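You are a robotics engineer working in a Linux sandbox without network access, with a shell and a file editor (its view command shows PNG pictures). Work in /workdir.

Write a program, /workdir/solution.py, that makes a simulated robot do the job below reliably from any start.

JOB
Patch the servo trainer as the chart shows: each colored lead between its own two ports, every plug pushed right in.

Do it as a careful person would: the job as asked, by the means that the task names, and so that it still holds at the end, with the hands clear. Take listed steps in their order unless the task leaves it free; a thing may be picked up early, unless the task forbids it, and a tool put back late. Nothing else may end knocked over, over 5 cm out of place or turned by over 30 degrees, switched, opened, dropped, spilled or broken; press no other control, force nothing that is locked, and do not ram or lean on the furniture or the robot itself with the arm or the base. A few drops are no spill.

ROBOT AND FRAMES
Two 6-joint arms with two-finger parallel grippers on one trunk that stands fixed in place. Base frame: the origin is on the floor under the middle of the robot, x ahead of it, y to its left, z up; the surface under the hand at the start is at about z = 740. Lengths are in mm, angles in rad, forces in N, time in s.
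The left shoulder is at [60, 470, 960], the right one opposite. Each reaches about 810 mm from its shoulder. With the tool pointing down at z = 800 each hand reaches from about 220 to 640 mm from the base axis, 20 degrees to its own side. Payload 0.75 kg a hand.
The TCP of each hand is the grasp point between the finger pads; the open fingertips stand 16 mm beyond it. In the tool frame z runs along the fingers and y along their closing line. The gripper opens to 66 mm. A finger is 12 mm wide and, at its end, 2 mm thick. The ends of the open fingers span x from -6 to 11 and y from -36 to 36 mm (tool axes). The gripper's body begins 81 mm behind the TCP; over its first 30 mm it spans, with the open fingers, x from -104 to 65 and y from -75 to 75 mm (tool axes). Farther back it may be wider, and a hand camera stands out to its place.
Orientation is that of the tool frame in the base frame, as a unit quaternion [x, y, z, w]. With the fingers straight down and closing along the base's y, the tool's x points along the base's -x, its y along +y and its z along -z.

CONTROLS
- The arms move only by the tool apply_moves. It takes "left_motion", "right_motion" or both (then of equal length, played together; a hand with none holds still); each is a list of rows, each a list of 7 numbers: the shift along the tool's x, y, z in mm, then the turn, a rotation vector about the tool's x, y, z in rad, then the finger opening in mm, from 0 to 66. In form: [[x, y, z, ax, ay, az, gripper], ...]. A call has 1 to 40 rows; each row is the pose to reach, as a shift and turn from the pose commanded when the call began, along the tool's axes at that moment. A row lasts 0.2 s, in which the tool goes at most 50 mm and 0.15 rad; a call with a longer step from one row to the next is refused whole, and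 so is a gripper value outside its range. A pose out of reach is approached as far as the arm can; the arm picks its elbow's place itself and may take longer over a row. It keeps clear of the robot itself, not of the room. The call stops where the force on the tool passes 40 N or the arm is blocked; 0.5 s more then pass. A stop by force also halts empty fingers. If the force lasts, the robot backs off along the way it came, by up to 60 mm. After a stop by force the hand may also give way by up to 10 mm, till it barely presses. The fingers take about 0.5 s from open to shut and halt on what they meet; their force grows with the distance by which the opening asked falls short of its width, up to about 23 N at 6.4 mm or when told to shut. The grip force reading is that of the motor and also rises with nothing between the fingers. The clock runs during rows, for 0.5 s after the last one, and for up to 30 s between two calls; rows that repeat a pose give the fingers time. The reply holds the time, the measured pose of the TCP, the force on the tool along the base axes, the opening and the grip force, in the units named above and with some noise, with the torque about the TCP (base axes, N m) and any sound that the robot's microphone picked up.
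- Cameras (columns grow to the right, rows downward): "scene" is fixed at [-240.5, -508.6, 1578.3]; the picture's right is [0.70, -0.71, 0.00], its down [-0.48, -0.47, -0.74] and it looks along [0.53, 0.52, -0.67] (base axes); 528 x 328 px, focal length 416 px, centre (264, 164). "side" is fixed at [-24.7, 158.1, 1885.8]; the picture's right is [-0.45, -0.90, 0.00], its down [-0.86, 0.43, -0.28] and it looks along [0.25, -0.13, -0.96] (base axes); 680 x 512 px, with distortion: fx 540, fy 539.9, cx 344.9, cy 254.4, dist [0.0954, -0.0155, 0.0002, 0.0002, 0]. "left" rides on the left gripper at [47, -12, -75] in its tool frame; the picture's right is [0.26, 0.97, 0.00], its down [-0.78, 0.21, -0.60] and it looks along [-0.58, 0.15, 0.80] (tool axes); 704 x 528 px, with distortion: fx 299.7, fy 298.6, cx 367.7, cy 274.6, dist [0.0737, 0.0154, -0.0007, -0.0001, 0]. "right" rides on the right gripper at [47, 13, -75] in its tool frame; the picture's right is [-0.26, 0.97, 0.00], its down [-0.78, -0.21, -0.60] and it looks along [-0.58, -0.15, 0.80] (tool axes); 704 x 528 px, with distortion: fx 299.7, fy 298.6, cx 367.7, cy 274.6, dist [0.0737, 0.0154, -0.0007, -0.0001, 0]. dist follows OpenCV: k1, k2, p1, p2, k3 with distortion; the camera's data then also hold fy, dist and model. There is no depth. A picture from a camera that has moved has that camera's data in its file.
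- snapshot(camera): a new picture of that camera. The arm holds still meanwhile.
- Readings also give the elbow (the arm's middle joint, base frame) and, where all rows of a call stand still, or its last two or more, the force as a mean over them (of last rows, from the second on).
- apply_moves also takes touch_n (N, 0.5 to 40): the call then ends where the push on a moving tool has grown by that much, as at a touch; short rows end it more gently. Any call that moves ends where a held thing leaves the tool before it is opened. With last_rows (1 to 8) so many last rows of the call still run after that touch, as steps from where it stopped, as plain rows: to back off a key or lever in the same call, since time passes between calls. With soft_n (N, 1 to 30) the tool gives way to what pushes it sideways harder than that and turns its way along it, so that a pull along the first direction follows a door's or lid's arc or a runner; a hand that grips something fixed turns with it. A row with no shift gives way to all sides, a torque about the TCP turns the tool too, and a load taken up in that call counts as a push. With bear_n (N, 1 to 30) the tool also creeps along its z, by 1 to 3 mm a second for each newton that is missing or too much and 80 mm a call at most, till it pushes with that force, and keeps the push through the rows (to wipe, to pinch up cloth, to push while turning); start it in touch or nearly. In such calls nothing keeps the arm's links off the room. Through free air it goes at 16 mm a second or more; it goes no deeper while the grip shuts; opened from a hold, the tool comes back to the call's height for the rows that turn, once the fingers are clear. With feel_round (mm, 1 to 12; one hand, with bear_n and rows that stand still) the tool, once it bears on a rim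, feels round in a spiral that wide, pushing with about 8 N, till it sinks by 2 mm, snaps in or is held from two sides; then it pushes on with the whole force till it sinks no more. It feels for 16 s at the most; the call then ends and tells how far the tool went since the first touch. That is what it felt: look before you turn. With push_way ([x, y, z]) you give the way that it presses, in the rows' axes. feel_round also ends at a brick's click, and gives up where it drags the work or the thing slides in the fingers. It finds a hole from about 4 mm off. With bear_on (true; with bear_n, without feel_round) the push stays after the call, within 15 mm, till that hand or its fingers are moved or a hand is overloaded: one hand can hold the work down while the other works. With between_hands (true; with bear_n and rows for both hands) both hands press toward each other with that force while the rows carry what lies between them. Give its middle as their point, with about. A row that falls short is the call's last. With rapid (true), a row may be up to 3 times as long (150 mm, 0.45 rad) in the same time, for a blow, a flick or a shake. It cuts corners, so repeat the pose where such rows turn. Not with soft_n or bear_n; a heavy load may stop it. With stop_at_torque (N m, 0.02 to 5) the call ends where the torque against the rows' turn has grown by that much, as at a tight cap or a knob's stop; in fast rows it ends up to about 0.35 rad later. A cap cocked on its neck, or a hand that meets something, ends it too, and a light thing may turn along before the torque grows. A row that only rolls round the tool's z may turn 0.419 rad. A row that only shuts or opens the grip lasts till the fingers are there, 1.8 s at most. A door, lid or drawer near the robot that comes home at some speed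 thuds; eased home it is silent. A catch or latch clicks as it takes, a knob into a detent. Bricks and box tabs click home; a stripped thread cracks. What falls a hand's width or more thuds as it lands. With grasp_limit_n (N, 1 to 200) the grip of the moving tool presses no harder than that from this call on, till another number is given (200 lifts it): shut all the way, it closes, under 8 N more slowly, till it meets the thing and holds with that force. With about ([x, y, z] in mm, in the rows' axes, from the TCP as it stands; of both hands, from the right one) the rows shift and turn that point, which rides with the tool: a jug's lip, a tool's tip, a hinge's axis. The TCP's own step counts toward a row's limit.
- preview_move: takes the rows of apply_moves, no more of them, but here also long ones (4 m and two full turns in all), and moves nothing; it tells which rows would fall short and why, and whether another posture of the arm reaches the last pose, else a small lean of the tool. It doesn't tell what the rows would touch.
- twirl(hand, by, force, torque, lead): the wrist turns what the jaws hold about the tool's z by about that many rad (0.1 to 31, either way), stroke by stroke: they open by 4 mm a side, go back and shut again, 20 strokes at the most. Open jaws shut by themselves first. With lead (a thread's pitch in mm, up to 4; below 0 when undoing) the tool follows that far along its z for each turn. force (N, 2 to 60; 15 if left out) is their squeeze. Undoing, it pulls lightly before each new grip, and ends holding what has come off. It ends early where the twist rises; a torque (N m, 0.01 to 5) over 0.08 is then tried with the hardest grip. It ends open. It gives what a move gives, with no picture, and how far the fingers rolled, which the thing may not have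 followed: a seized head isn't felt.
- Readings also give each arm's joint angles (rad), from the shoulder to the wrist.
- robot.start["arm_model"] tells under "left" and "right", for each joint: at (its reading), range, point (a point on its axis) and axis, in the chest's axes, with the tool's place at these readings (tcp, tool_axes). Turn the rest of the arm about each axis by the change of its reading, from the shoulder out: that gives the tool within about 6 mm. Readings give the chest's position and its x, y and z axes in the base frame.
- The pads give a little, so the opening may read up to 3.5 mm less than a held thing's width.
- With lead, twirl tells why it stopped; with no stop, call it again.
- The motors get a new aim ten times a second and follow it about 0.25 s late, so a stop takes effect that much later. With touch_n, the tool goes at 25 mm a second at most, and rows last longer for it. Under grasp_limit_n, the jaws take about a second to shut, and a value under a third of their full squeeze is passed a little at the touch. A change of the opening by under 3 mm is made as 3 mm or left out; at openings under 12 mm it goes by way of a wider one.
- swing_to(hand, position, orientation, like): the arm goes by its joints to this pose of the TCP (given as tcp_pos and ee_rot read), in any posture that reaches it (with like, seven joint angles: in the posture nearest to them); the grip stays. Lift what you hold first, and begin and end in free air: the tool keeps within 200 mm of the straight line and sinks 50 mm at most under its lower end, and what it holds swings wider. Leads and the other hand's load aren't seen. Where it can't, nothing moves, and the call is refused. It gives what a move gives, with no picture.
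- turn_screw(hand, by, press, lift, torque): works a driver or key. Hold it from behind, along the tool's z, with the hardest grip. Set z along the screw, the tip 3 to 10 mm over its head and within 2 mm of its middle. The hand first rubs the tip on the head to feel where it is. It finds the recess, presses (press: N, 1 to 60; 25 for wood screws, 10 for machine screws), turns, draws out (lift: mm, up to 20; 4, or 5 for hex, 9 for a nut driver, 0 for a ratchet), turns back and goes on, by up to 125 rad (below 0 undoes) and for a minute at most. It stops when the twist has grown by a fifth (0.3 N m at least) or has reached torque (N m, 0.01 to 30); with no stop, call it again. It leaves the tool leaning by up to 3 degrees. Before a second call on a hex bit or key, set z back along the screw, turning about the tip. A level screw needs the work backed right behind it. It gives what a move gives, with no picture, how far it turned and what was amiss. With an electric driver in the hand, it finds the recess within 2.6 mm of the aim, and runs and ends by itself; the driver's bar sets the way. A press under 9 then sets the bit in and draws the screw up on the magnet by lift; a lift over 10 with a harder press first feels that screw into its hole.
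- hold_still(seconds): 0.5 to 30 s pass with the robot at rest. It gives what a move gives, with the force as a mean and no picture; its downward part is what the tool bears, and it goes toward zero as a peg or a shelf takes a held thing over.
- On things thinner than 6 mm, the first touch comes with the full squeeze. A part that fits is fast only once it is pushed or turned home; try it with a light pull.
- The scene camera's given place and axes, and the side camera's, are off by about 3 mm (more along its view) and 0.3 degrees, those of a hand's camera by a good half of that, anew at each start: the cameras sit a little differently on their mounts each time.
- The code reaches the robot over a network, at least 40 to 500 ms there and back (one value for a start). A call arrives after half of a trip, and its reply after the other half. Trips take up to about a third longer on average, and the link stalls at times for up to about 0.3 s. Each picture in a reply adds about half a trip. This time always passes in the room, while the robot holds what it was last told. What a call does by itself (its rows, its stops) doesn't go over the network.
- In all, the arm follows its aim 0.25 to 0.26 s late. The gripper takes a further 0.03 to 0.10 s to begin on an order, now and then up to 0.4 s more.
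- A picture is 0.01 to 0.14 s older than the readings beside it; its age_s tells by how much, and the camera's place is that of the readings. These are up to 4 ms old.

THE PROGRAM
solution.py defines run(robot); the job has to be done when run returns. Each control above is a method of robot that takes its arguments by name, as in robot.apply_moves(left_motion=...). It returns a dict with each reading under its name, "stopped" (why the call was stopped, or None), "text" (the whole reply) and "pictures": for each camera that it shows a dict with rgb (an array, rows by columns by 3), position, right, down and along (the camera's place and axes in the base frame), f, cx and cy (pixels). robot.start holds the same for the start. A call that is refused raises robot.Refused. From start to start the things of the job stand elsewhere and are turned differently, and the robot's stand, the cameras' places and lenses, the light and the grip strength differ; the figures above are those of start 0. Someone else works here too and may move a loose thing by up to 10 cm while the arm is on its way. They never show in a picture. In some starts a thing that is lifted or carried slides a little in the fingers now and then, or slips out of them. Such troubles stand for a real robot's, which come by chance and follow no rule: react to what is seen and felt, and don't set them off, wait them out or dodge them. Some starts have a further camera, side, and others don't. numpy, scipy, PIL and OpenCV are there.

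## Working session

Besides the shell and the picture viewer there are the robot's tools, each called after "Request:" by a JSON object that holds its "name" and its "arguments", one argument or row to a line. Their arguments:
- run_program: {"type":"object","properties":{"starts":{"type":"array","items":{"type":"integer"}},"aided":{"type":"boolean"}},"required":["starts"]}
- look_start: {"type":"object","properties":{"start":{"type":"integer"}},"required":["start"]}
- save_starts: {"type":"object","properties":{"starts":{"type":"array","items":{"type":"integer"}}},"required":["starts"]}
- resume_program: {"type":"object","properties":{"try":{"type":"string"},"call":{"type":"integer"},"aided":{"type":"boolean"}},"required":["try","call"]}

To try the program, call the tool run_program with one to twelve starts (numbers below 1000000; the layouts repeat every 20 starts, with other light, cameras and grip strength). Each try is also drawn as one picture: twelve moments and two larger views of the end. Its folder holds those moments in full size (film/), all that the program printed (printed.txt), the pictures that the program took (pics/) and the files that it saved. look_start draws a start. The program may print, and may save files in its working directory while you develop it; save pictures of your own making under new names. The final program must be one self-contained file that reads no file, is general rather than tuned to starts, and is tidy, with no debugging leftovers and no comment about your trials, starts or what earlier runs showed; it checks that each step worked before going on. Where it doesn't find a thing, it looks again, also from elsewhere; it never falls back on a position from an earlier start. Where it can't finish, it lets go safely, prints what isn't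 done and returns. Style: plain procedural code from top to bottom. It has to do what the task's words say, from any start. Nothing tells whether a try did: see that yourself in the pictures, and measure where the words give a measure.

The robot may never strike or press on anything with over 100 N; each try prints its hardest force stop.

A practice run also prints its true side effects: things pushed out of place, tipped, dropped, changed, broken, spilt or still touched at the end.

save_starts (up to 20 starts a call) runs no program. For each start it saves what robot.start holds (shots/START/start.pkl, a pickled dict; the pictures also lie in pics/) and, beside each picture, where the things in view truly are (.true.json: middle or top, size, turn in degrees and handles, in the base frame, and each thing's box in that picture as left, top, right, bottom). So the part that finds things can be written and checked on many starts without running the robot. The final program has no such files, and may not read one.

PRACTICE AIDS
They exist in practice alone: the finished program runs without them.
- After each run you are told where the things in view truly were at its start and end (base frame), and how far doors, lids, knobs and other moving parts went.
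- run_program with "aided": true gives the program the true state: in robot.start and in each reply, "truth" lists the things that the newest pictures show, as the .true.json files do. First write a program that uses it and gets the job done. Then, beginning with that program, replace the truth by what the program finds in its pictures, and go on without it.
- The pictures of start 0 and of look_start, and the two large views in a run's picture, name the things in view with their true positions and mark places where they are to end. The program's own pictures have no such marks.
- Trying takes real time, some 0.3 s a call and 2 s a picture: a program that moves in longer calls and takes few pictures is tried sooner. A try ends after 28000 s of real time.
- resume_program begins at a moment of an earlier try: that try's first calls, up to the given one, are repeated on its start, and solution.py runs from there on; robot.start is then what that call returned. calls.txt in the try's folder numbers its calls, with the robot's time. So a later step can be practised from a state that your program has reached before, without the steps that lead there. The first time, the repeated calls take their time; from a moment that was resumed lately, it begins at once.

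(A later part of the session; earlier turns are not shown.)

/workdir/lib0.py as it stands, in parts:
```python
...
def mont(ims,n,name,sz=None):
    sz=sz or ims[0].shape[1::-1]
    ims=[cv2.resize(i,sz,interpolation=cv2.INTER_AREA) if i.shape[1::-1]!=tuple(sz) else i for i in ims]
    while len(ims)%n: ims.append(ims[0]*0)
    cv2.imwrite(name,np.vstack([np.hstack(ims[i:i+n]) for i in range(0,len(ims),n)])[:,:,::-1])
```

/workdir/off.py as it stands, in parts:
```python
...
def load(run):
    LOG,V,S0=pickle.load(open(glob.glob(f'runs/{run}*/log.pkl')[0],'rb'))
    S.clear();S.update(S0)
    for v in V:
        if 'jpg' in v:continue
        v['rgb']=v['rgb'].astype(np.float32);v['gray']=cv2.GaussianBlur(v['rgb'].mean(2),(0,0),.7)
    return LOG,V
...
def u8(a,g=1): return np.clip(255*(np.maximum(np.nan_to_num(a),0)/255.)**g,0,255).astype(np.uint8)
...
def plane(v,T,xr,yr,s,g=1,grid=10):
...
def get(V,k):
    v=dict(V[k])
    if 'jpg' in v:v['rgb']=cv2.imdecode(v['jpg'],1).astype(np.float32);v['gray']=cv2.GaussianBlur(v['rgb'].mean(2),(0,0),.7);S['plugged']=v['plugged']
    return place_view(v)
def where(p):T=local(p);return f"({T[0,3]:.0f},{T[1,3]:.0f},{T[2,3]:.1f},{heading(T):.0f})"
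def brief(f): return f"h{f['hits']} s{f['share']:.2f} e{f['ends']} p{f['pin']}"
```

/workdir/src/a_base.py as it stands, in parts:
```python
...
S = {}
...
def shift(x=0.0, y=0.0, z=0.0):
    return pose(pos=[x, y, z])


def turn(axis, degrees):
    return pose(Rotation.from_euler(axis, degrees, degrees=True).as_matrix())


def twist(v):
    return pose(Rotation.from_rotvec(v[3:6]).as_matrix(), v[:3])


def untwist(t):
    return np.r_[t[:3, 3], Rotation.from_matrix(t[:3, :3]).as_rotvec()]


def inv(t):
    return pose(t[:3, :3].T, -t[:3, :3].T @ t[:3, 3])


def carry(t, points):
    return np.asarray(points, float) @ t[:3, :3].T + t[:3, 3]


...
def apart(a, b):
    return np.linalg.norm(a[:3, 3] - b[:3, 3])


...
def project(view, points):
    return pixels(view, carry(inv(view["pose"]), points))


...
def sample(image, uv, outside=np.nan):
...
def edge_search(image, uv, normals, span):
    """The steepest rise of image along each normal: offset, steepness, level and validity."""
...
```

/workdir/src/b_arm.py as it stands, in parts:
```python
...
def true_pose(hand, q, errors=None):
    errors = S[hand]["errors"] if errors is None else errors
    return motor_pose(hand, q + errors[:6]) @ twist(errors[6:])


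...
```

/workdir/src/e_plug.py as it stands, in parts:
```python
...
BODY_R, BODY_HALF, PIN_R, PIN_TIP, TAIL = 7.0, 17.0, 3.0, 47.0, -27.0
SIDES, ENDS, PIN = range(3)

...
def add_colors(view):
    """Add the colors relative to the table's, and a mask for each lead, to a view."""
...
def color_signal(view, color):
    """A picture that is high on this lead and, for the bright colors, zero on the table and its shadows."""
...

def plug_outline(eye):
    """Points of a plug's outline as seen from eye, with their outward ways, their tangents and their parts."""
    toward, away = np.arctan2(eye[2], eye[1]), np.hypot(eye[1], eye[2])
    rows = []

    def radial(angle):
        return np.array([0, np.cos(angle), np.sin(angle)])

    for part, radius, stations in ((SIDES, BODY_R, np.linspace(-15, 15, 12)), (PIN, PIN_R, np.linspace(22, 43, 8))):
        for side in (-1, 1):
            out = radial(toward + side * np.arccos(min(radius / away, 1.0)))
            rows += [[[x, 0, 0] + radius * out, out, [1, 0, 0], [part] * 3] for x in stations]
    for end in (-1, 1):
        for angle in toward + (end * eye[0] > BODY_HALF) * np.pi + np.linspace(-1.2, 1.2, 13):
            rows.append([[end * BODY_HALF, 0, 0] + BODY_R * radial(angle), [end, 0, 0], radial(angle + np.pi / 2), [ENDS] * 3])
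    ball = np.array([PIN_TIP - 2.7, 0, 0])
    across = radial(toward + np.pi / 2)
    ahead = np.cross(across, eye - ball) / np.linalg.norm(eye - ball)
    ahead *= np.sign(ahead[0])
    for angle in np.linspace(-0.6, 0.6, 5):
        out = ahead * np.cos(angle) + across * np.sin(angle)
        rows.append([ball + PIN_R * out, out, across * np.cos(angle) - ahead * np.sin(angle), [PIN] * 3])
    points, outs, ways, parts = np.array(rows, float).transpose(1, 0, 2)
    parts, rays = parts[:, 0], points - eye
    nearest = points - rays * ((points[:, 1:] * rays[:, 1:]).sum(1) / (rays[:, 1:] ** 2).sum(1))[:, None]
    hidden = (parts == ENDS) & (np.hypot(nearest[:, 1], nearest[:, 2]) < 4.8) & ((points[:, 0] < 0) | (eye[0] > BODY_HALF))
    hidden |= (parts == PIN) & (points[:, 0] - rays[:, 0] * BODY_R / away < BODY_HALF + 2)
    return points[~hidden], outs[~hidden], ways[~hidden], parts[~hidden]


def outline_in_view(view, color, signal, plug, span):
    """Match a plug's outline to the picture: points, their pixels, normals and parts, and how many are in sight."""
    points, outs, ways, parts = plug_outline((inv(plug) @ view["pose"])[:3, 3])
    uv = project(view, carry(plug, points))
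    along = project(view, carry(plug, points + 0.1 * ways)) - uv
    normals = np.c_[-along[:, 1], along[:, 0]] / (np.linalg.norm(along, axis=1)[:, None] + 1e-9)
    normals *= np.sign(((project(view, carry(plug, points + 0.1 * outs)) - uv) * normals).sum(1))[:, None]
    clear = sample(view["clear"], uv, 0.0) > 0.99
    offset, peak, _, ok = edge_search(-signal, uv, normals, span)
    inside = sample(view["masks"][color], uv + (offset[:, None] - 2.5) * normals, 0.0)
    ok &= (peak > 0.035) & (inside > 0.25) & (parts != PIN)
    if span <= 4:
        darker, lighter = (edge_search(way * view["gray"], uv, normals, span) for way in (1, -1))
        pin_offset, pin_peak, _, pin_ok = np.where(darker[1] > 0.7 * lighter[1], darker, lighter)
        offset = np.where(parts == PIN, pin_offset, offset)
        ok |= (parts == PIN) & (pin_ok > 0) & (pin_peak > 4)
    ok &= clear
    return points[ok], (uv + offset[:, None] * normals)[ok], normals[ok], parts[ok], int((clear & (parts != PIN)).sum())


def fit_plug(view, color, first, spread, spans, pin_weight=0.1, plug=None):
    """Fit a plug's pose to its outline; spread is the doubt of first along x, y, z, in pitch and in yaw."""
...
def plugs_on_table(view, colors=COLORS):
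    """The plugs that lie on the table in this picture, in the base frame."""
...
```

View /workdir/v/b.png

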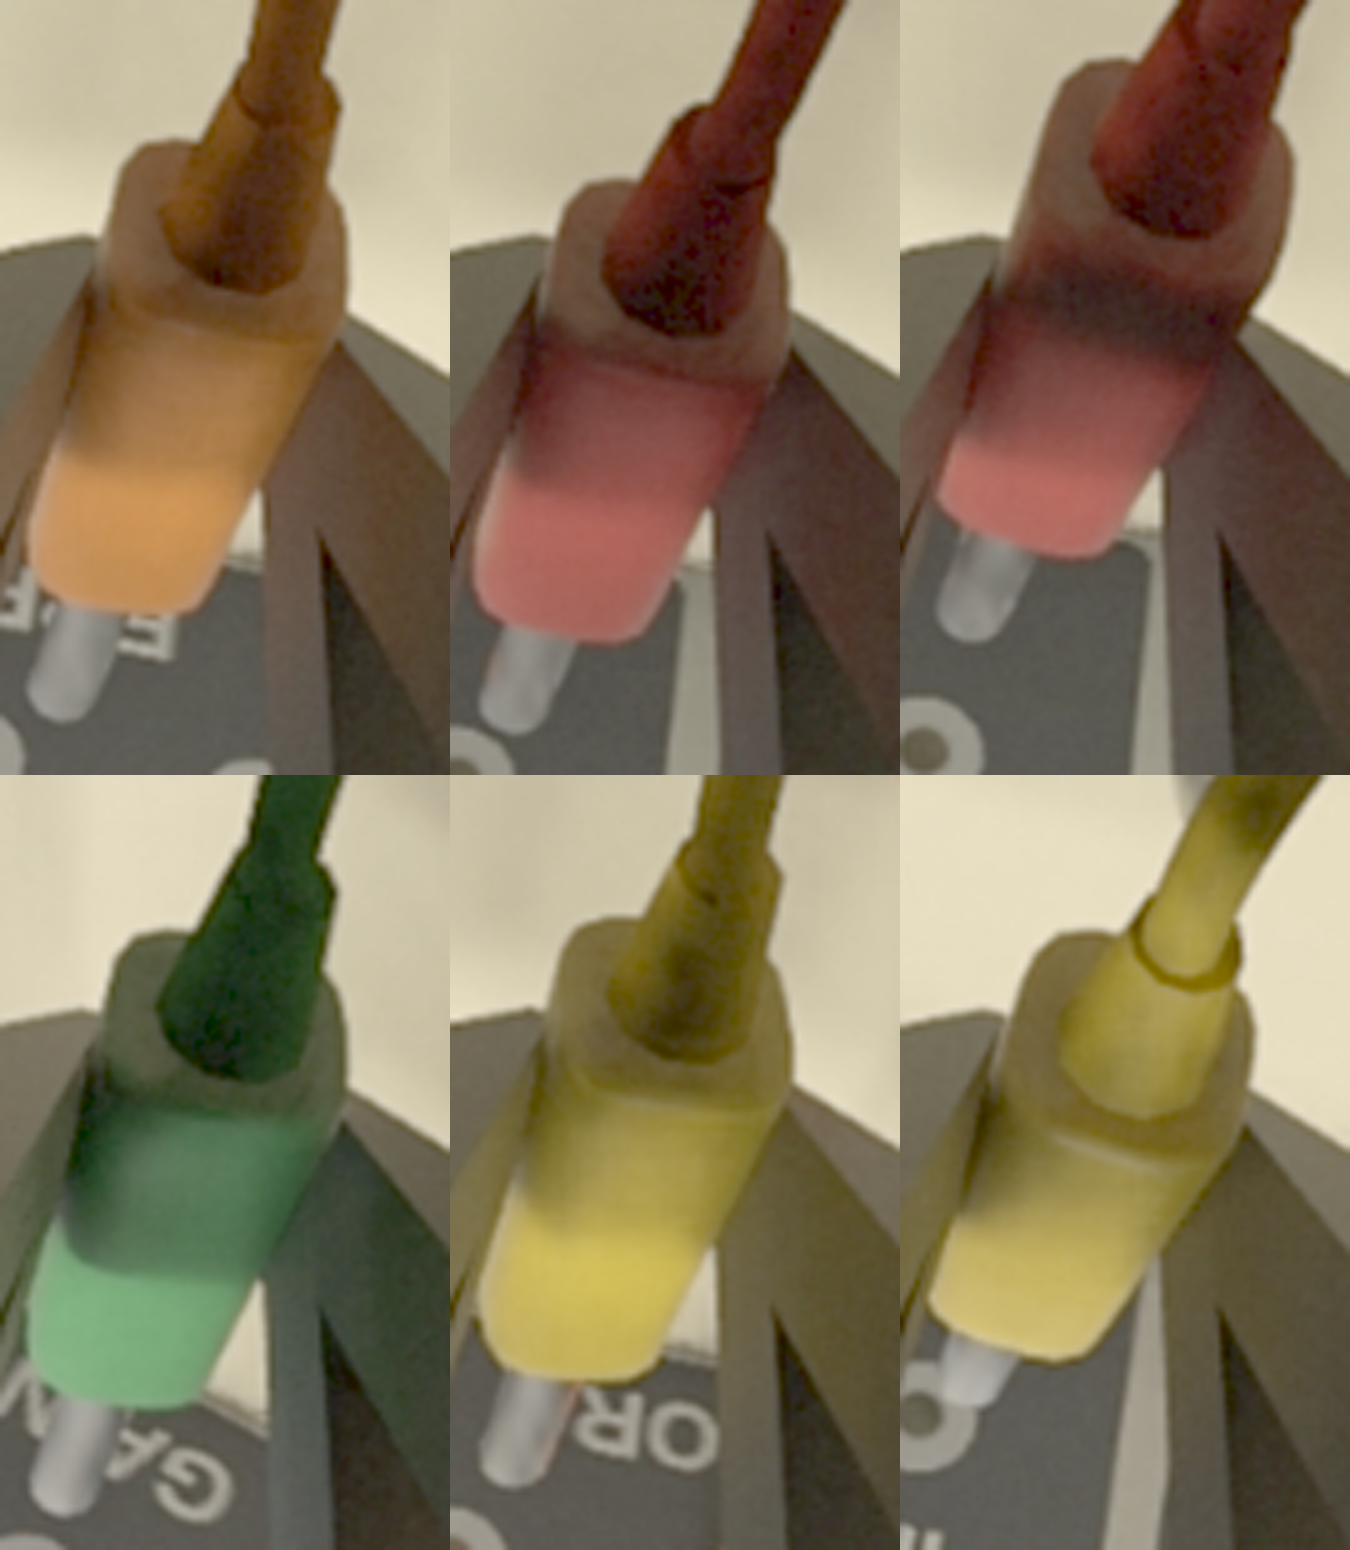

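View /workdir/v/a.png

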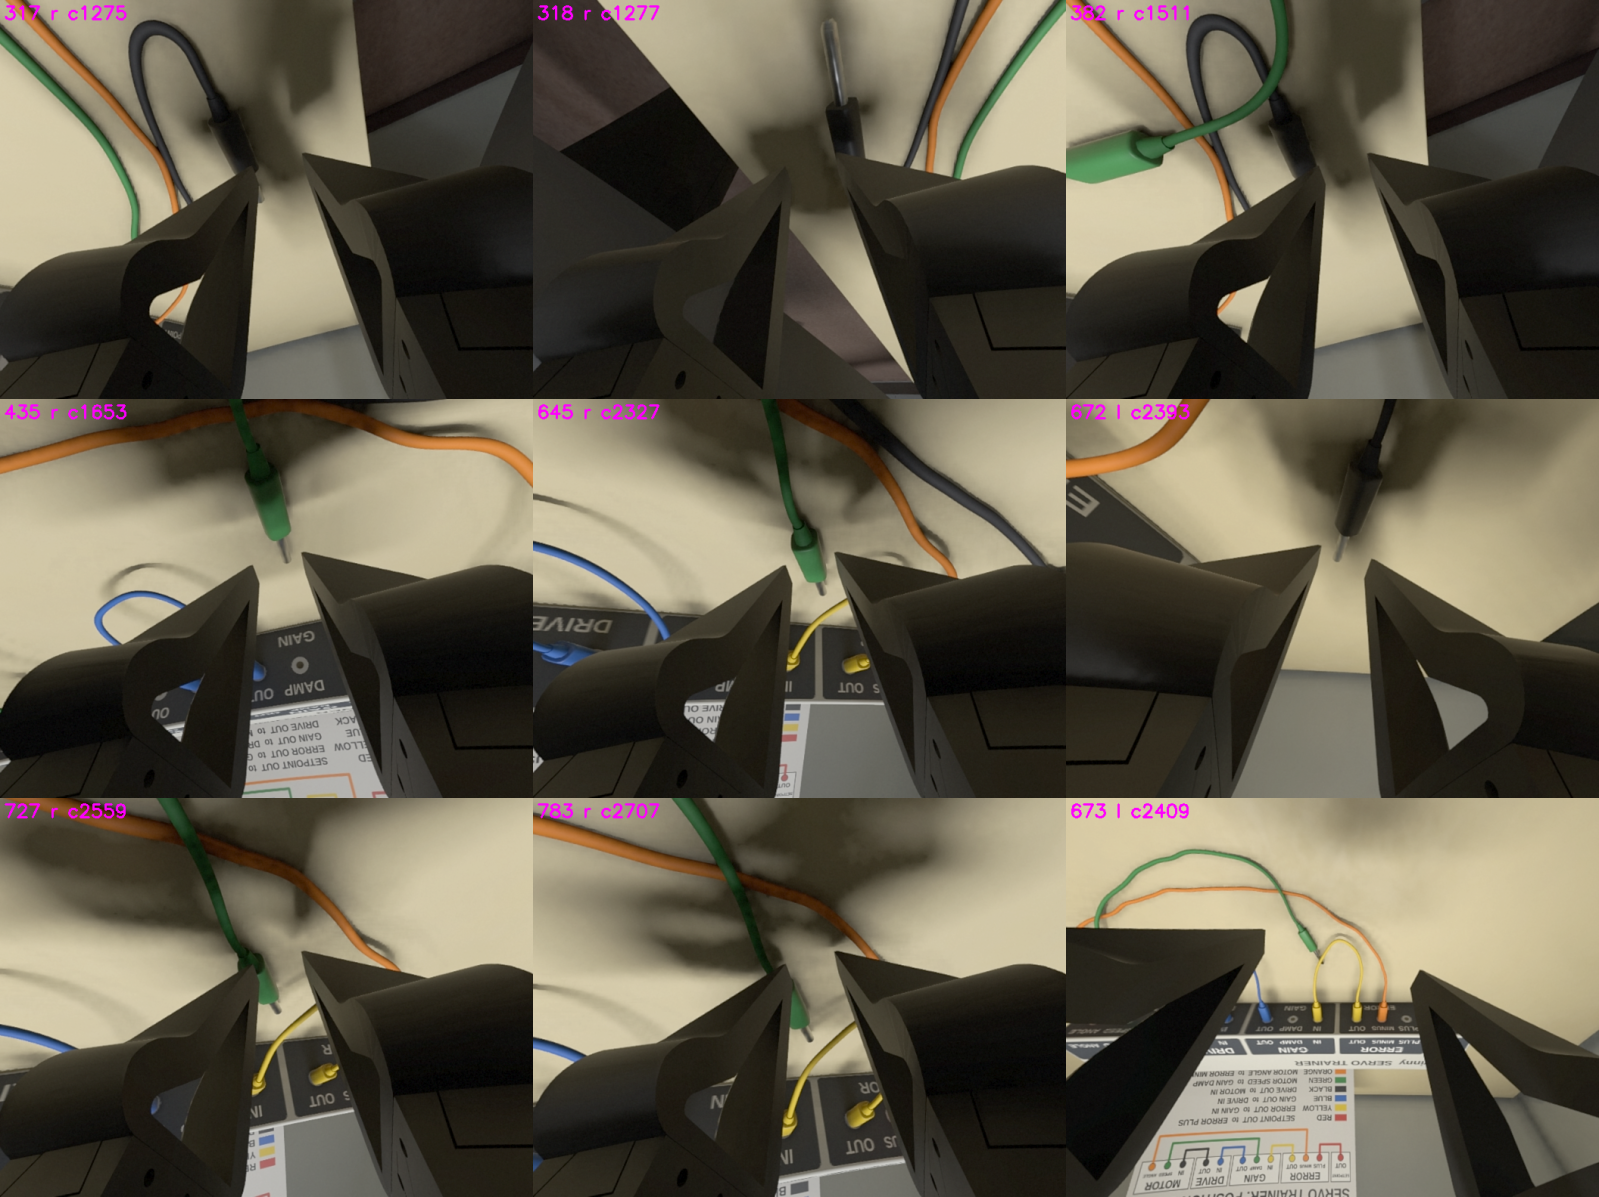

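```bash
cd /workdir; cp -r src old/src_013 2>/dev/null; python3 - <<'E'
import re
s=open('src/e_plug.py').read()
a=s.index('def plug_outline(eye):');b=s.index('def outline_in_view')
new='''def body_section():
    """Points round the body's section, a square with round corners, and their outward ways."""
    angles = np.arange(72) * np.pi / 36
    ring = np.c_[0 * angles, np.cos(angles), np.sin(angles)]
    ring *= BODY_R / (ring ** 4).sum(1, keepdims=True) ** 0.25
    return ring, ring ** 3 / np.linalg.norm(ring ** 3, axis=1, keepdims=True)


SECTION, SECTION_OUTS = body_section()


def plug_outline(eye):
    """Points of a plug's outline as seen from eye, with their outward ways, their tangents and their parts."""
    toward, away = np.arctan2(eye[2], eye[1]), np.hypot(eye[1], eye[2])
    axis, rows = np.array([1.0, 0, 0]), []
    facing = (SECTION_OUTS * (eye - SECTION)).sum(1) > 0
    first = int(np.argmax(facing & ~np.roll(facing, 1)))
    last = first + facing.sum() - 1
    for k, side in ((first, -1), (last % 72, 1)):
        rows += [[x * axis + SECTION[k], SECTION_OUTS[k], axis, [SIDES] * 3] for x in np.linspace(-15, 15, 12)]
        angle = toward + side * np.arccos(min(PIN_R / away, 1.0))
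        out = np.array([0, np.cos(angle), np.sin(angle)])
        rows += [[x * axis + PIN_R * out, out, axis, [PIN] * 3] for x in np.linspace(22, 43, 8)]
    for end in (-1, 1):
        low, high = (last, first + 72) if end * eye[0] > BODY_HALF else (first, last)
        for k in (low + (high - low) * np.linspace(0.1, 0.9, 13)).round().astype(int) % 72:
            rows.append([end * BODY_HALF * axis + SECTION[k], end * axis, np.cross(axis, SECTION_OUTS[k]), [ENDS] * 3])
    ball = (PIN_TIP - 2.7) * axis
    across = np.array([0, -np.sin(toward), np.cos(toward)])
    ahead = np.cross(across, eye - ball) / np.linalg.norm(eye - ball)
    ahead *= np.sign(ahead[0])
    for angle in np.linspace(-0.6, 0.6, 5):
        out = ahead * np.cos(angle) + across * np.sin(angle)
        rows.append([ball + PIN_R * out, out, across * np.cos(angle) - ahead * np.sin(angle), [TIP] * 3])
    points, outs, ways, parts = np.array(rows, float).transpose(1, 0, 2)
    parts, rays = parts[:, 0], points - eye
    nearest = points - rays * ((points[:, 1:] * rays[:, 1:]).sum(1) / (rays[:, 1:] ** 2).sum(1))[:, None]
    hidden = (parts == ENDS) & (np.hypot(nearest[:, 1], nearest[:, 2]) < 4.8) & ((points[:, 0] < 0) | (eye[0] > BODY_HALF))
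    hidden |= (parts >= PIN) & (points[:, 0] - rays[:, 0] * BODY_R / away < BODY_HALF + 2)
    return points[~hidden], outs[~hidden], ways[~hidden], parts[~hidden]


'''
s=s[:a]+new+s[b:]
s=s.replace('SIDES, ENDS, PIN = range(3)','SIDES, ENDS, PIN, TIP = range(4)')
s=s.replace('parts != PIN','parts < PIN').replace('parts == PIN','parts >= PIN')
open('src/e_plug.py','w').write(s)
E
cat > t33.py <<'E'
exec(open('off.py').read())
LOG,V=load(sys.argv[1]);ks=eval(sys.argv[2])
import re
col={};c=None
for l in open(glob.glob(f'runs/{sys.argv[1]}*/log.txt')[0]):
    m=re.match(r'\[(\d+) v(-?\d+)\] (\S+) (\S+)',l)
    if m and m[3]=='JOB':c=m[4]
    if m and m[3]=='grip' and m[4]=='check':col[int(m[2])]=c
ims=[]
def draw(v,P,color):
    pts,outs,ways,parts=plug_outline((inv(P)@v['pose'])[:3,3]);uv=project(v,carry(P,pts))
    x0,y0=(330,140) if v['hand']=='left' else (310,140);z=4
    im=cv2.resize(u8(v['rgb'],.45)[y0:y0+175,x0:x0+90],None,fx=z,fy=z,interpolation=cv2.INTER_CUBIC)
    for p in uv:cv2.circle(im,tuple(((p-[x0,y0]+.5)*z-.5).round().astype(int).tolist()),1,(0,255,255),-1)
    _,t,_,_,_=outline_in_view(v,color,color_signal(v,color),P,3)
    for p in t:cv2.circle(im,tuple(((p-[x0,y0]+.5)*z-.5).round().astype(int).tolist()),1,(255,0,255),-1)
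    return im
for k in ks:
    v=get(V,k);tool=true_pose(v['hand'],v['q']);held=v['held']
    f=fit_plug(v,col[k],tool@held,(2.0,.5,1.2,.05,.015),(8,5,4,3,2),.5)
    ch=untwist(inv(held)@inv(tool)@f['pose']);print(k,col[k],brief(f),ch[:3],np.degrees(ch[4:]))
    ims.append(draw(v,f['pose'],col[k]))
mont(ims,4,'v/a.png')
E
python3 t33.py 013_start23 '[25,26,34,67,68,85,157,516]'
```

```text
25 orange h15 s0.68 e8 p12 [ 0.41  0.01 -0.1 ] [-0.51 -0.14]
26 orange h14 s0.70 e9 p9 [-0.14 -0.01  0.14] [0.04 0.14]
34 orange h15 s0.68 e9 p11 [0.89 0.16 0.62] [-1.23 -0.02]
67 red h8 s0.33 e7 p15 [0.64 0.05 0.43] [-1.89  0.18]
68 red h12 s0.52 e8 p10 [ 0.2  -0.01  0.07] [ 0.15 -0.08]
85 red h14 s0.64 e9 p11 [1.3  0.06 0.86] [-2.07  0.2 ]
157 green h12 s0.55 e7 p10 [0.92 0.08 0.63] [-1.64  0.27]
516 yellow h15 s0.65 e9 p13 [ 0.81 -0.04  0.22] [-0.48  0.2 ]
```

View /workdir/v/a.png

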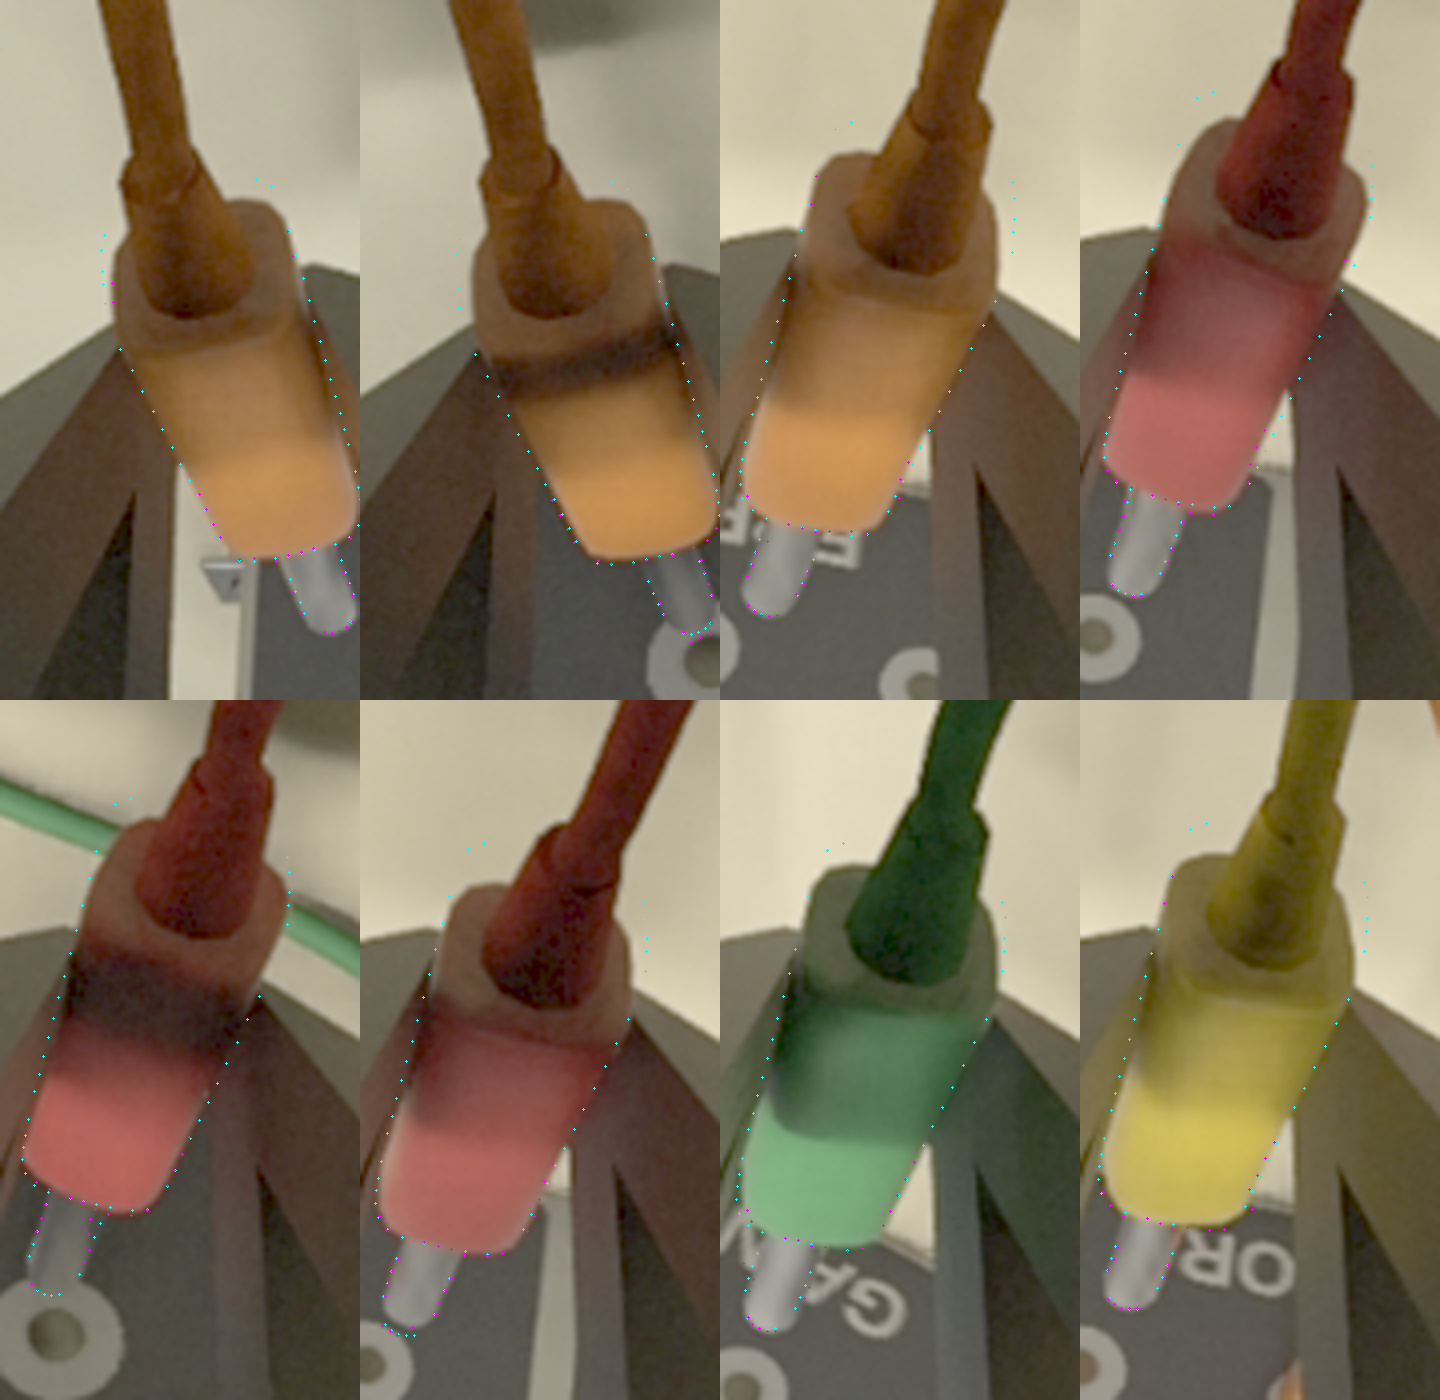

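```bash
cd /workdir; cat > t34.py <<'E'
exec(open('off.py').read())
LOG,V=load('013_start23')
ims=[]
for k,c in [(77,'green'),(96,'green'),(382,'green'),(86,'green'),(79,'red'),(210,'yellow'),(33,'orange'),(24,'orange')]:
    v=get(V,k);ps=plugs_on_table(v,[c])
    if not ps:print(k,'none');continue
    P=ps[0]['pose'];print(k,where(P),brief(ps[0]),(inv(P)@v['pose'])[:3,3])
    eye=(inv(P)@v['pose'])[:3,3];T=P@turn('x',np.degrees(np.arctan2(eye[2],eye[1]))-90)
    ims.append(plane(v,T,(-35,52),(-14,14),.11,.5,5))
mont(ims,2,'v/a.png')
E
python3 t34.py
```

```text
77 none
96 none
382 none
86 none
79 (-213,178,6.3,-144) h30 s0.67 e7 p2 [-78.39  -6.69 103.69]
210 (-209,-374,6.2,-91) h26 s0.63 e7 p4 [-85.36  -0.98  97.33]
33 none
24 (-91,-353,5.8,-88) h33 s0.75 e12 p12 [-81.49   9.32 103.51]
```

View /workdir/v/a.png

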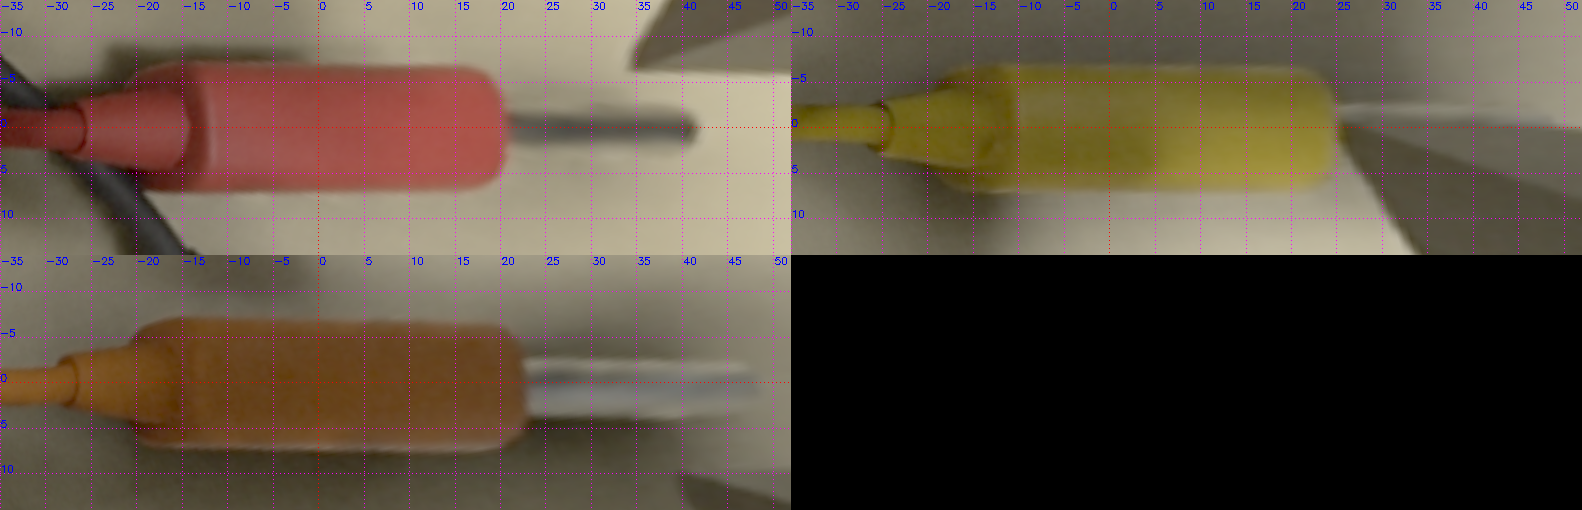

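```bash
cd /workdir; cat > t35.py <<'E'
exec(open('off.py').read())
LOG,V=load('013_start23')
import re
col={};c=None;hov={}
for l in open('runs/013_start23/log.txt'):
    m=re.match(r'\[(\d+) v(-?\d+)\] (\S+) (\S+)',l)
    if m and m[3]=='JOB':c=m[4]
    if m and m[3]=='grip' and m[4]=='check':col[int(m[2])]=c
    if m and m[3]=='hover':
        x,y,z,h=eval(m[4]);hov[int(m[2])]=(c,S['trainer']@shift(x,y,7)@turn('z',h))
ang=np.arange(48)*np.pi/24
def cloud(sh):
    a,n,rho,L,rx=sh
    ring=np.c_[np.cos(ang),np.sin(ang)];ring/= (np.abs(ring)**n).sum(1,keepdims=True)**(1/n)
    pts=[]
    for e in(-1,1):
        for t in np.linspace(0,np.pi/2,4):
            pts.append(np.c_[np.full(48,e*(L-rx+rx*np.sin(t))),ring*(a-rho+rho*np.cos(t))])
    return np.concatenate(pts)
from scipy.spatial import ConvexHull
def outline(v,P,sh):
    uv=project(v,carry(P,cloud(sh)));h=uv[ConvexHull(uv).vertices];h=np.r_[h,h[:1]]
    d=np.r_[0,np.cumsum(np.linalg.norm(np.diff(h,axis=0),axis=1))];s=np.linspace(0,d[-1],90,endpoint=False)
    f=lambda s:np.c_[np.interp(s%d[-1],d,h[:,0]),np.interp(s%d[-1],d,h[:,1])]
    t=f(s+1)-f(s-1);t/=np.linalg.norm(t,axis=1)[:,None];return f(s),np.c_[t[:,1],-t[:,0]]
def sd(v,P,sh,pts,nrm):
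    uv=project(v,carry(P,cloud(sh)));eq=ConvexHull(uv).equations
    return (pts@eq[:,:2].T+eq[:,2]).max(1)
items=[]
for k in [25,34,85,157,123,345,579,516,67]:
    v=get(V,k);items.append([v,col[k],true_pose(v['hand'],v['q'])@v['held'],'hand'])
for k in [24,33,47,57,66,79,84,210,344,461,578]:
    v=get(V,k);items.append([v,hov[k][0],hov[k][1],'table'])
sh=np.array([7,3.5,1.5,17,1.5]);xs=np.zeros((len(items),7))
def PP(it,x):return it[2]@twist(x[:6])
for span in (7,6,4,3,3,2,2):
    obs=[]
    for it,x in zip(items,xs):
        v=it[0];add_colors(v);P=PP(it,x);uv,n=outline(v,P,sh)
        sig=color_signal(v,it[1]);o,p,_,ok=edge_search(-sig,uv,n,span)
        o2,p2,lv,ok2=edge_search(v['gray'],uv,n,span)
        out=sample(v['gray'],uv+(o2[:,None]+2)*n,0.);use2=ok2&(p2>12)&(out>70)
        o=np.where(use2,o2,o);ok=(ok&(p>.06))|use2
        ok&=sample(v['clear'],uv,0.)>.99
        ax=project(v,carry(P,[[t,0,0] for t in np.linspace(-17,-30,9)]));sc=v['f'][0]/apart(P@shift(-20),v['pose'])
        ok&=np.linalg.norm(uv[:,None]-ax,axis=2).min(1)>5.3*sc
        pts,outs,ways,parts=plug_outline((inv(P)@v['pose'])[:3,3])
        pp,tt,nn,pa,_=outline_in_view(v,it[1],sig,P,min(span,4));m=pa>=PIN
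        obs.append(((uv+o[:,None]*n)[ok],n[ok],pp[m],tt[m],nn[m]))
    def res1(it,x,sh,ob):
        P=PP(it,x);sp=[3,.5,2.5,.15,.06,.03,.5] if it[3]=='hand' else [3,3,.7,.02,.01,.1,.5]
        return np.r_[sd(it[0],P,sh,ob[0],ob[1])-x[6],.5*((project(it[0],carry(P,ob[2]))-ob[3])*ob[4]).sum(1),.5*x/sp]
    for rep in range(2):
        for i,it in enumerate(items): xs[i]=least_squares(lambda x:res1(it,x,sh,obs[i]),xs[i],loss='cauchy',f_scale=span/3,x_scale=[1,1,1,.05,.02,.02,1],diff_step=None,max_nfev=6).x
        # joint linearised step
        J=[];r=[];N=len(items)
        for i,it in enumerate(items):
            r0=res1(it,xs[i],sh,obs[i]);j=np.zeros((len(r0),5+7*N))
            for a in range(5):j[:,a]=(res1(it,xs[i],sh+.01*np.eye(5)[a],obs[i])-r0)/.01
            for a in range(7):j[:,5+7*i+a]=(res1(it,xs[i]+1e-3*np.eye(7)[a],sh,obs[i])-r0)/1e-3
            w=1/np.sqrt(1+(r0*3/span)**2);J.append(j*w[:,None]);r.append(r0*w)
        J=np.concatenate(J);r=np.concatenate(r);st=np.linalg.solve(J.T@J+np.diag([2]*5+[1e-6]*7*N),-J.T@r)
        sh=sh+st[:5];xs+=st[5:].reshape(N,7)
    print(span,sh,np.sqrt(np.mean(r**2)))
for it,x,ob in zip(items,xs,obs):print(it[1],it[3],x[:3],np.degrees(x[3:6]),x[6:],len(ob[0]))
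ims=[]
for it,x,ob in list(zip(items,xs,obs))[:8]:
    v=it[0];uv,n=outline(v,PP(it,x),sh);x0,y0=(330,140) if v['hand']=='left' else (310,140);z=4
    im=cv2.resize(u8(v['rgb'],.45)[y0:y0+175,x0:x0+95],None,fx=z,fy=z,interpolation=cv2.INTER_CUBIC)
    for ps,c in((uv,(0,255,255)),(ob[0],(255,0,255)),(project(v,carry(PP(it,x),ob[2])),(0,255,255))):
        for p in ps:cv2.circle(im,tuple(((p-[x0,y0]+.5)*z-.5).round().astype(int).tolist()),1,c,-1)
    ims.append(im)
mont(ims,4,'v/a.png')
E
time python3 t35.py
```

```text
7 [ 6.83  3.63  0.98 16.95  1.36] 0.4791469414727387
6 [ 6.8   3.62  0.77 16.8   1.16] 0.46035636061699564
4 [ 6.81  3.56  0.88 16.87  1.07] 0.38147507940346653
3 [ 6.83  3.57  0.69 16.79  1.02] 0.3325956292047619
3 [ 6.82  3.54  0.79 16.89  1.08] 0.3279027601754279
2 [ 6.84  3.56  0.77 16.93  1.03] 0.2603546744025699
2 [ 6.84  3.58  0.76 16.93  1.18] 0.2568973382720989
orange hand [0.1  0.13 0.98] [ 1.26  0.59 -0.38] [0.03] 34
orange hand [1.89 0.12 1.05] [-3.84 -0.22  0.47] [-0.08] 35
red hand [3.83 0.29 0.87] [0.21 1.   0.74] [0.66] 32
green hand [0.77 0.11 1.54] [-1.81 -0.68  0.7 ] [0.37] 35
green hand [ 0.5  -0.03  0.35] [-3.31 -0.11 -0.2 ] [0.14] 37
green hand [0.06 0.05 1.4 ] [ 4.35 -0.59  0.36] [0.26] 37
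yellow hand [2.43 0.26 0.74] [ 2.85 -0.12 -0.64] [0.85] 35
yellow hand [ 1.61 -0.19  1.09] [-2.91  1.14  0.7 ] [0.12] 34
red hand [1.35 0.11 1.3 ] [13.05 -0.52  0.4 ] [0.05] 40
orange table [-0.89  0.58  0.8 ] [-0.58  1.67  0.45] [-0.97] 73
orange table [-0.6  -0.56  0.06] [1.36 0.59 0.2 ] [-0.96] 73
blue table [ 4.34 -1.1  -4.95] [ 0.29 -0.11 -0.43] [0.63] 76
blue table [ 1.32 -0.31 -0.21] [-0.28  2.   -0.28] [-0.68] 65
red table [ 1.12  0.61 -1.6 ] [-0.24 -0.11  0.06] [0.12] 78
red table [ 1.01  0.2  -0.38] [ 3.26  6.49 -0.36] [0.1] 74
red table [ 2.2  -0.   -2.24] [-5.91  0.24 -0.48] [0.15] 77
yellow table [-0.88 -0.   -0.08] [-0.23  0.45  0.43] [-0.95] 65
green table [ 1.08 -0.23 -0.35] [0.4  0.38 0.28] [-0.5] 56
yellow table [0.01 0.63 0.25] [-0.82  1.87 -0.18] [-1.07] 75
yellow table [ 0.56  0.33 -1.06] [ 4.48  0.63 -0.46] [0.1] 65
real	0m8.749s
user	0m9.938s
sys	0m0.424s
```

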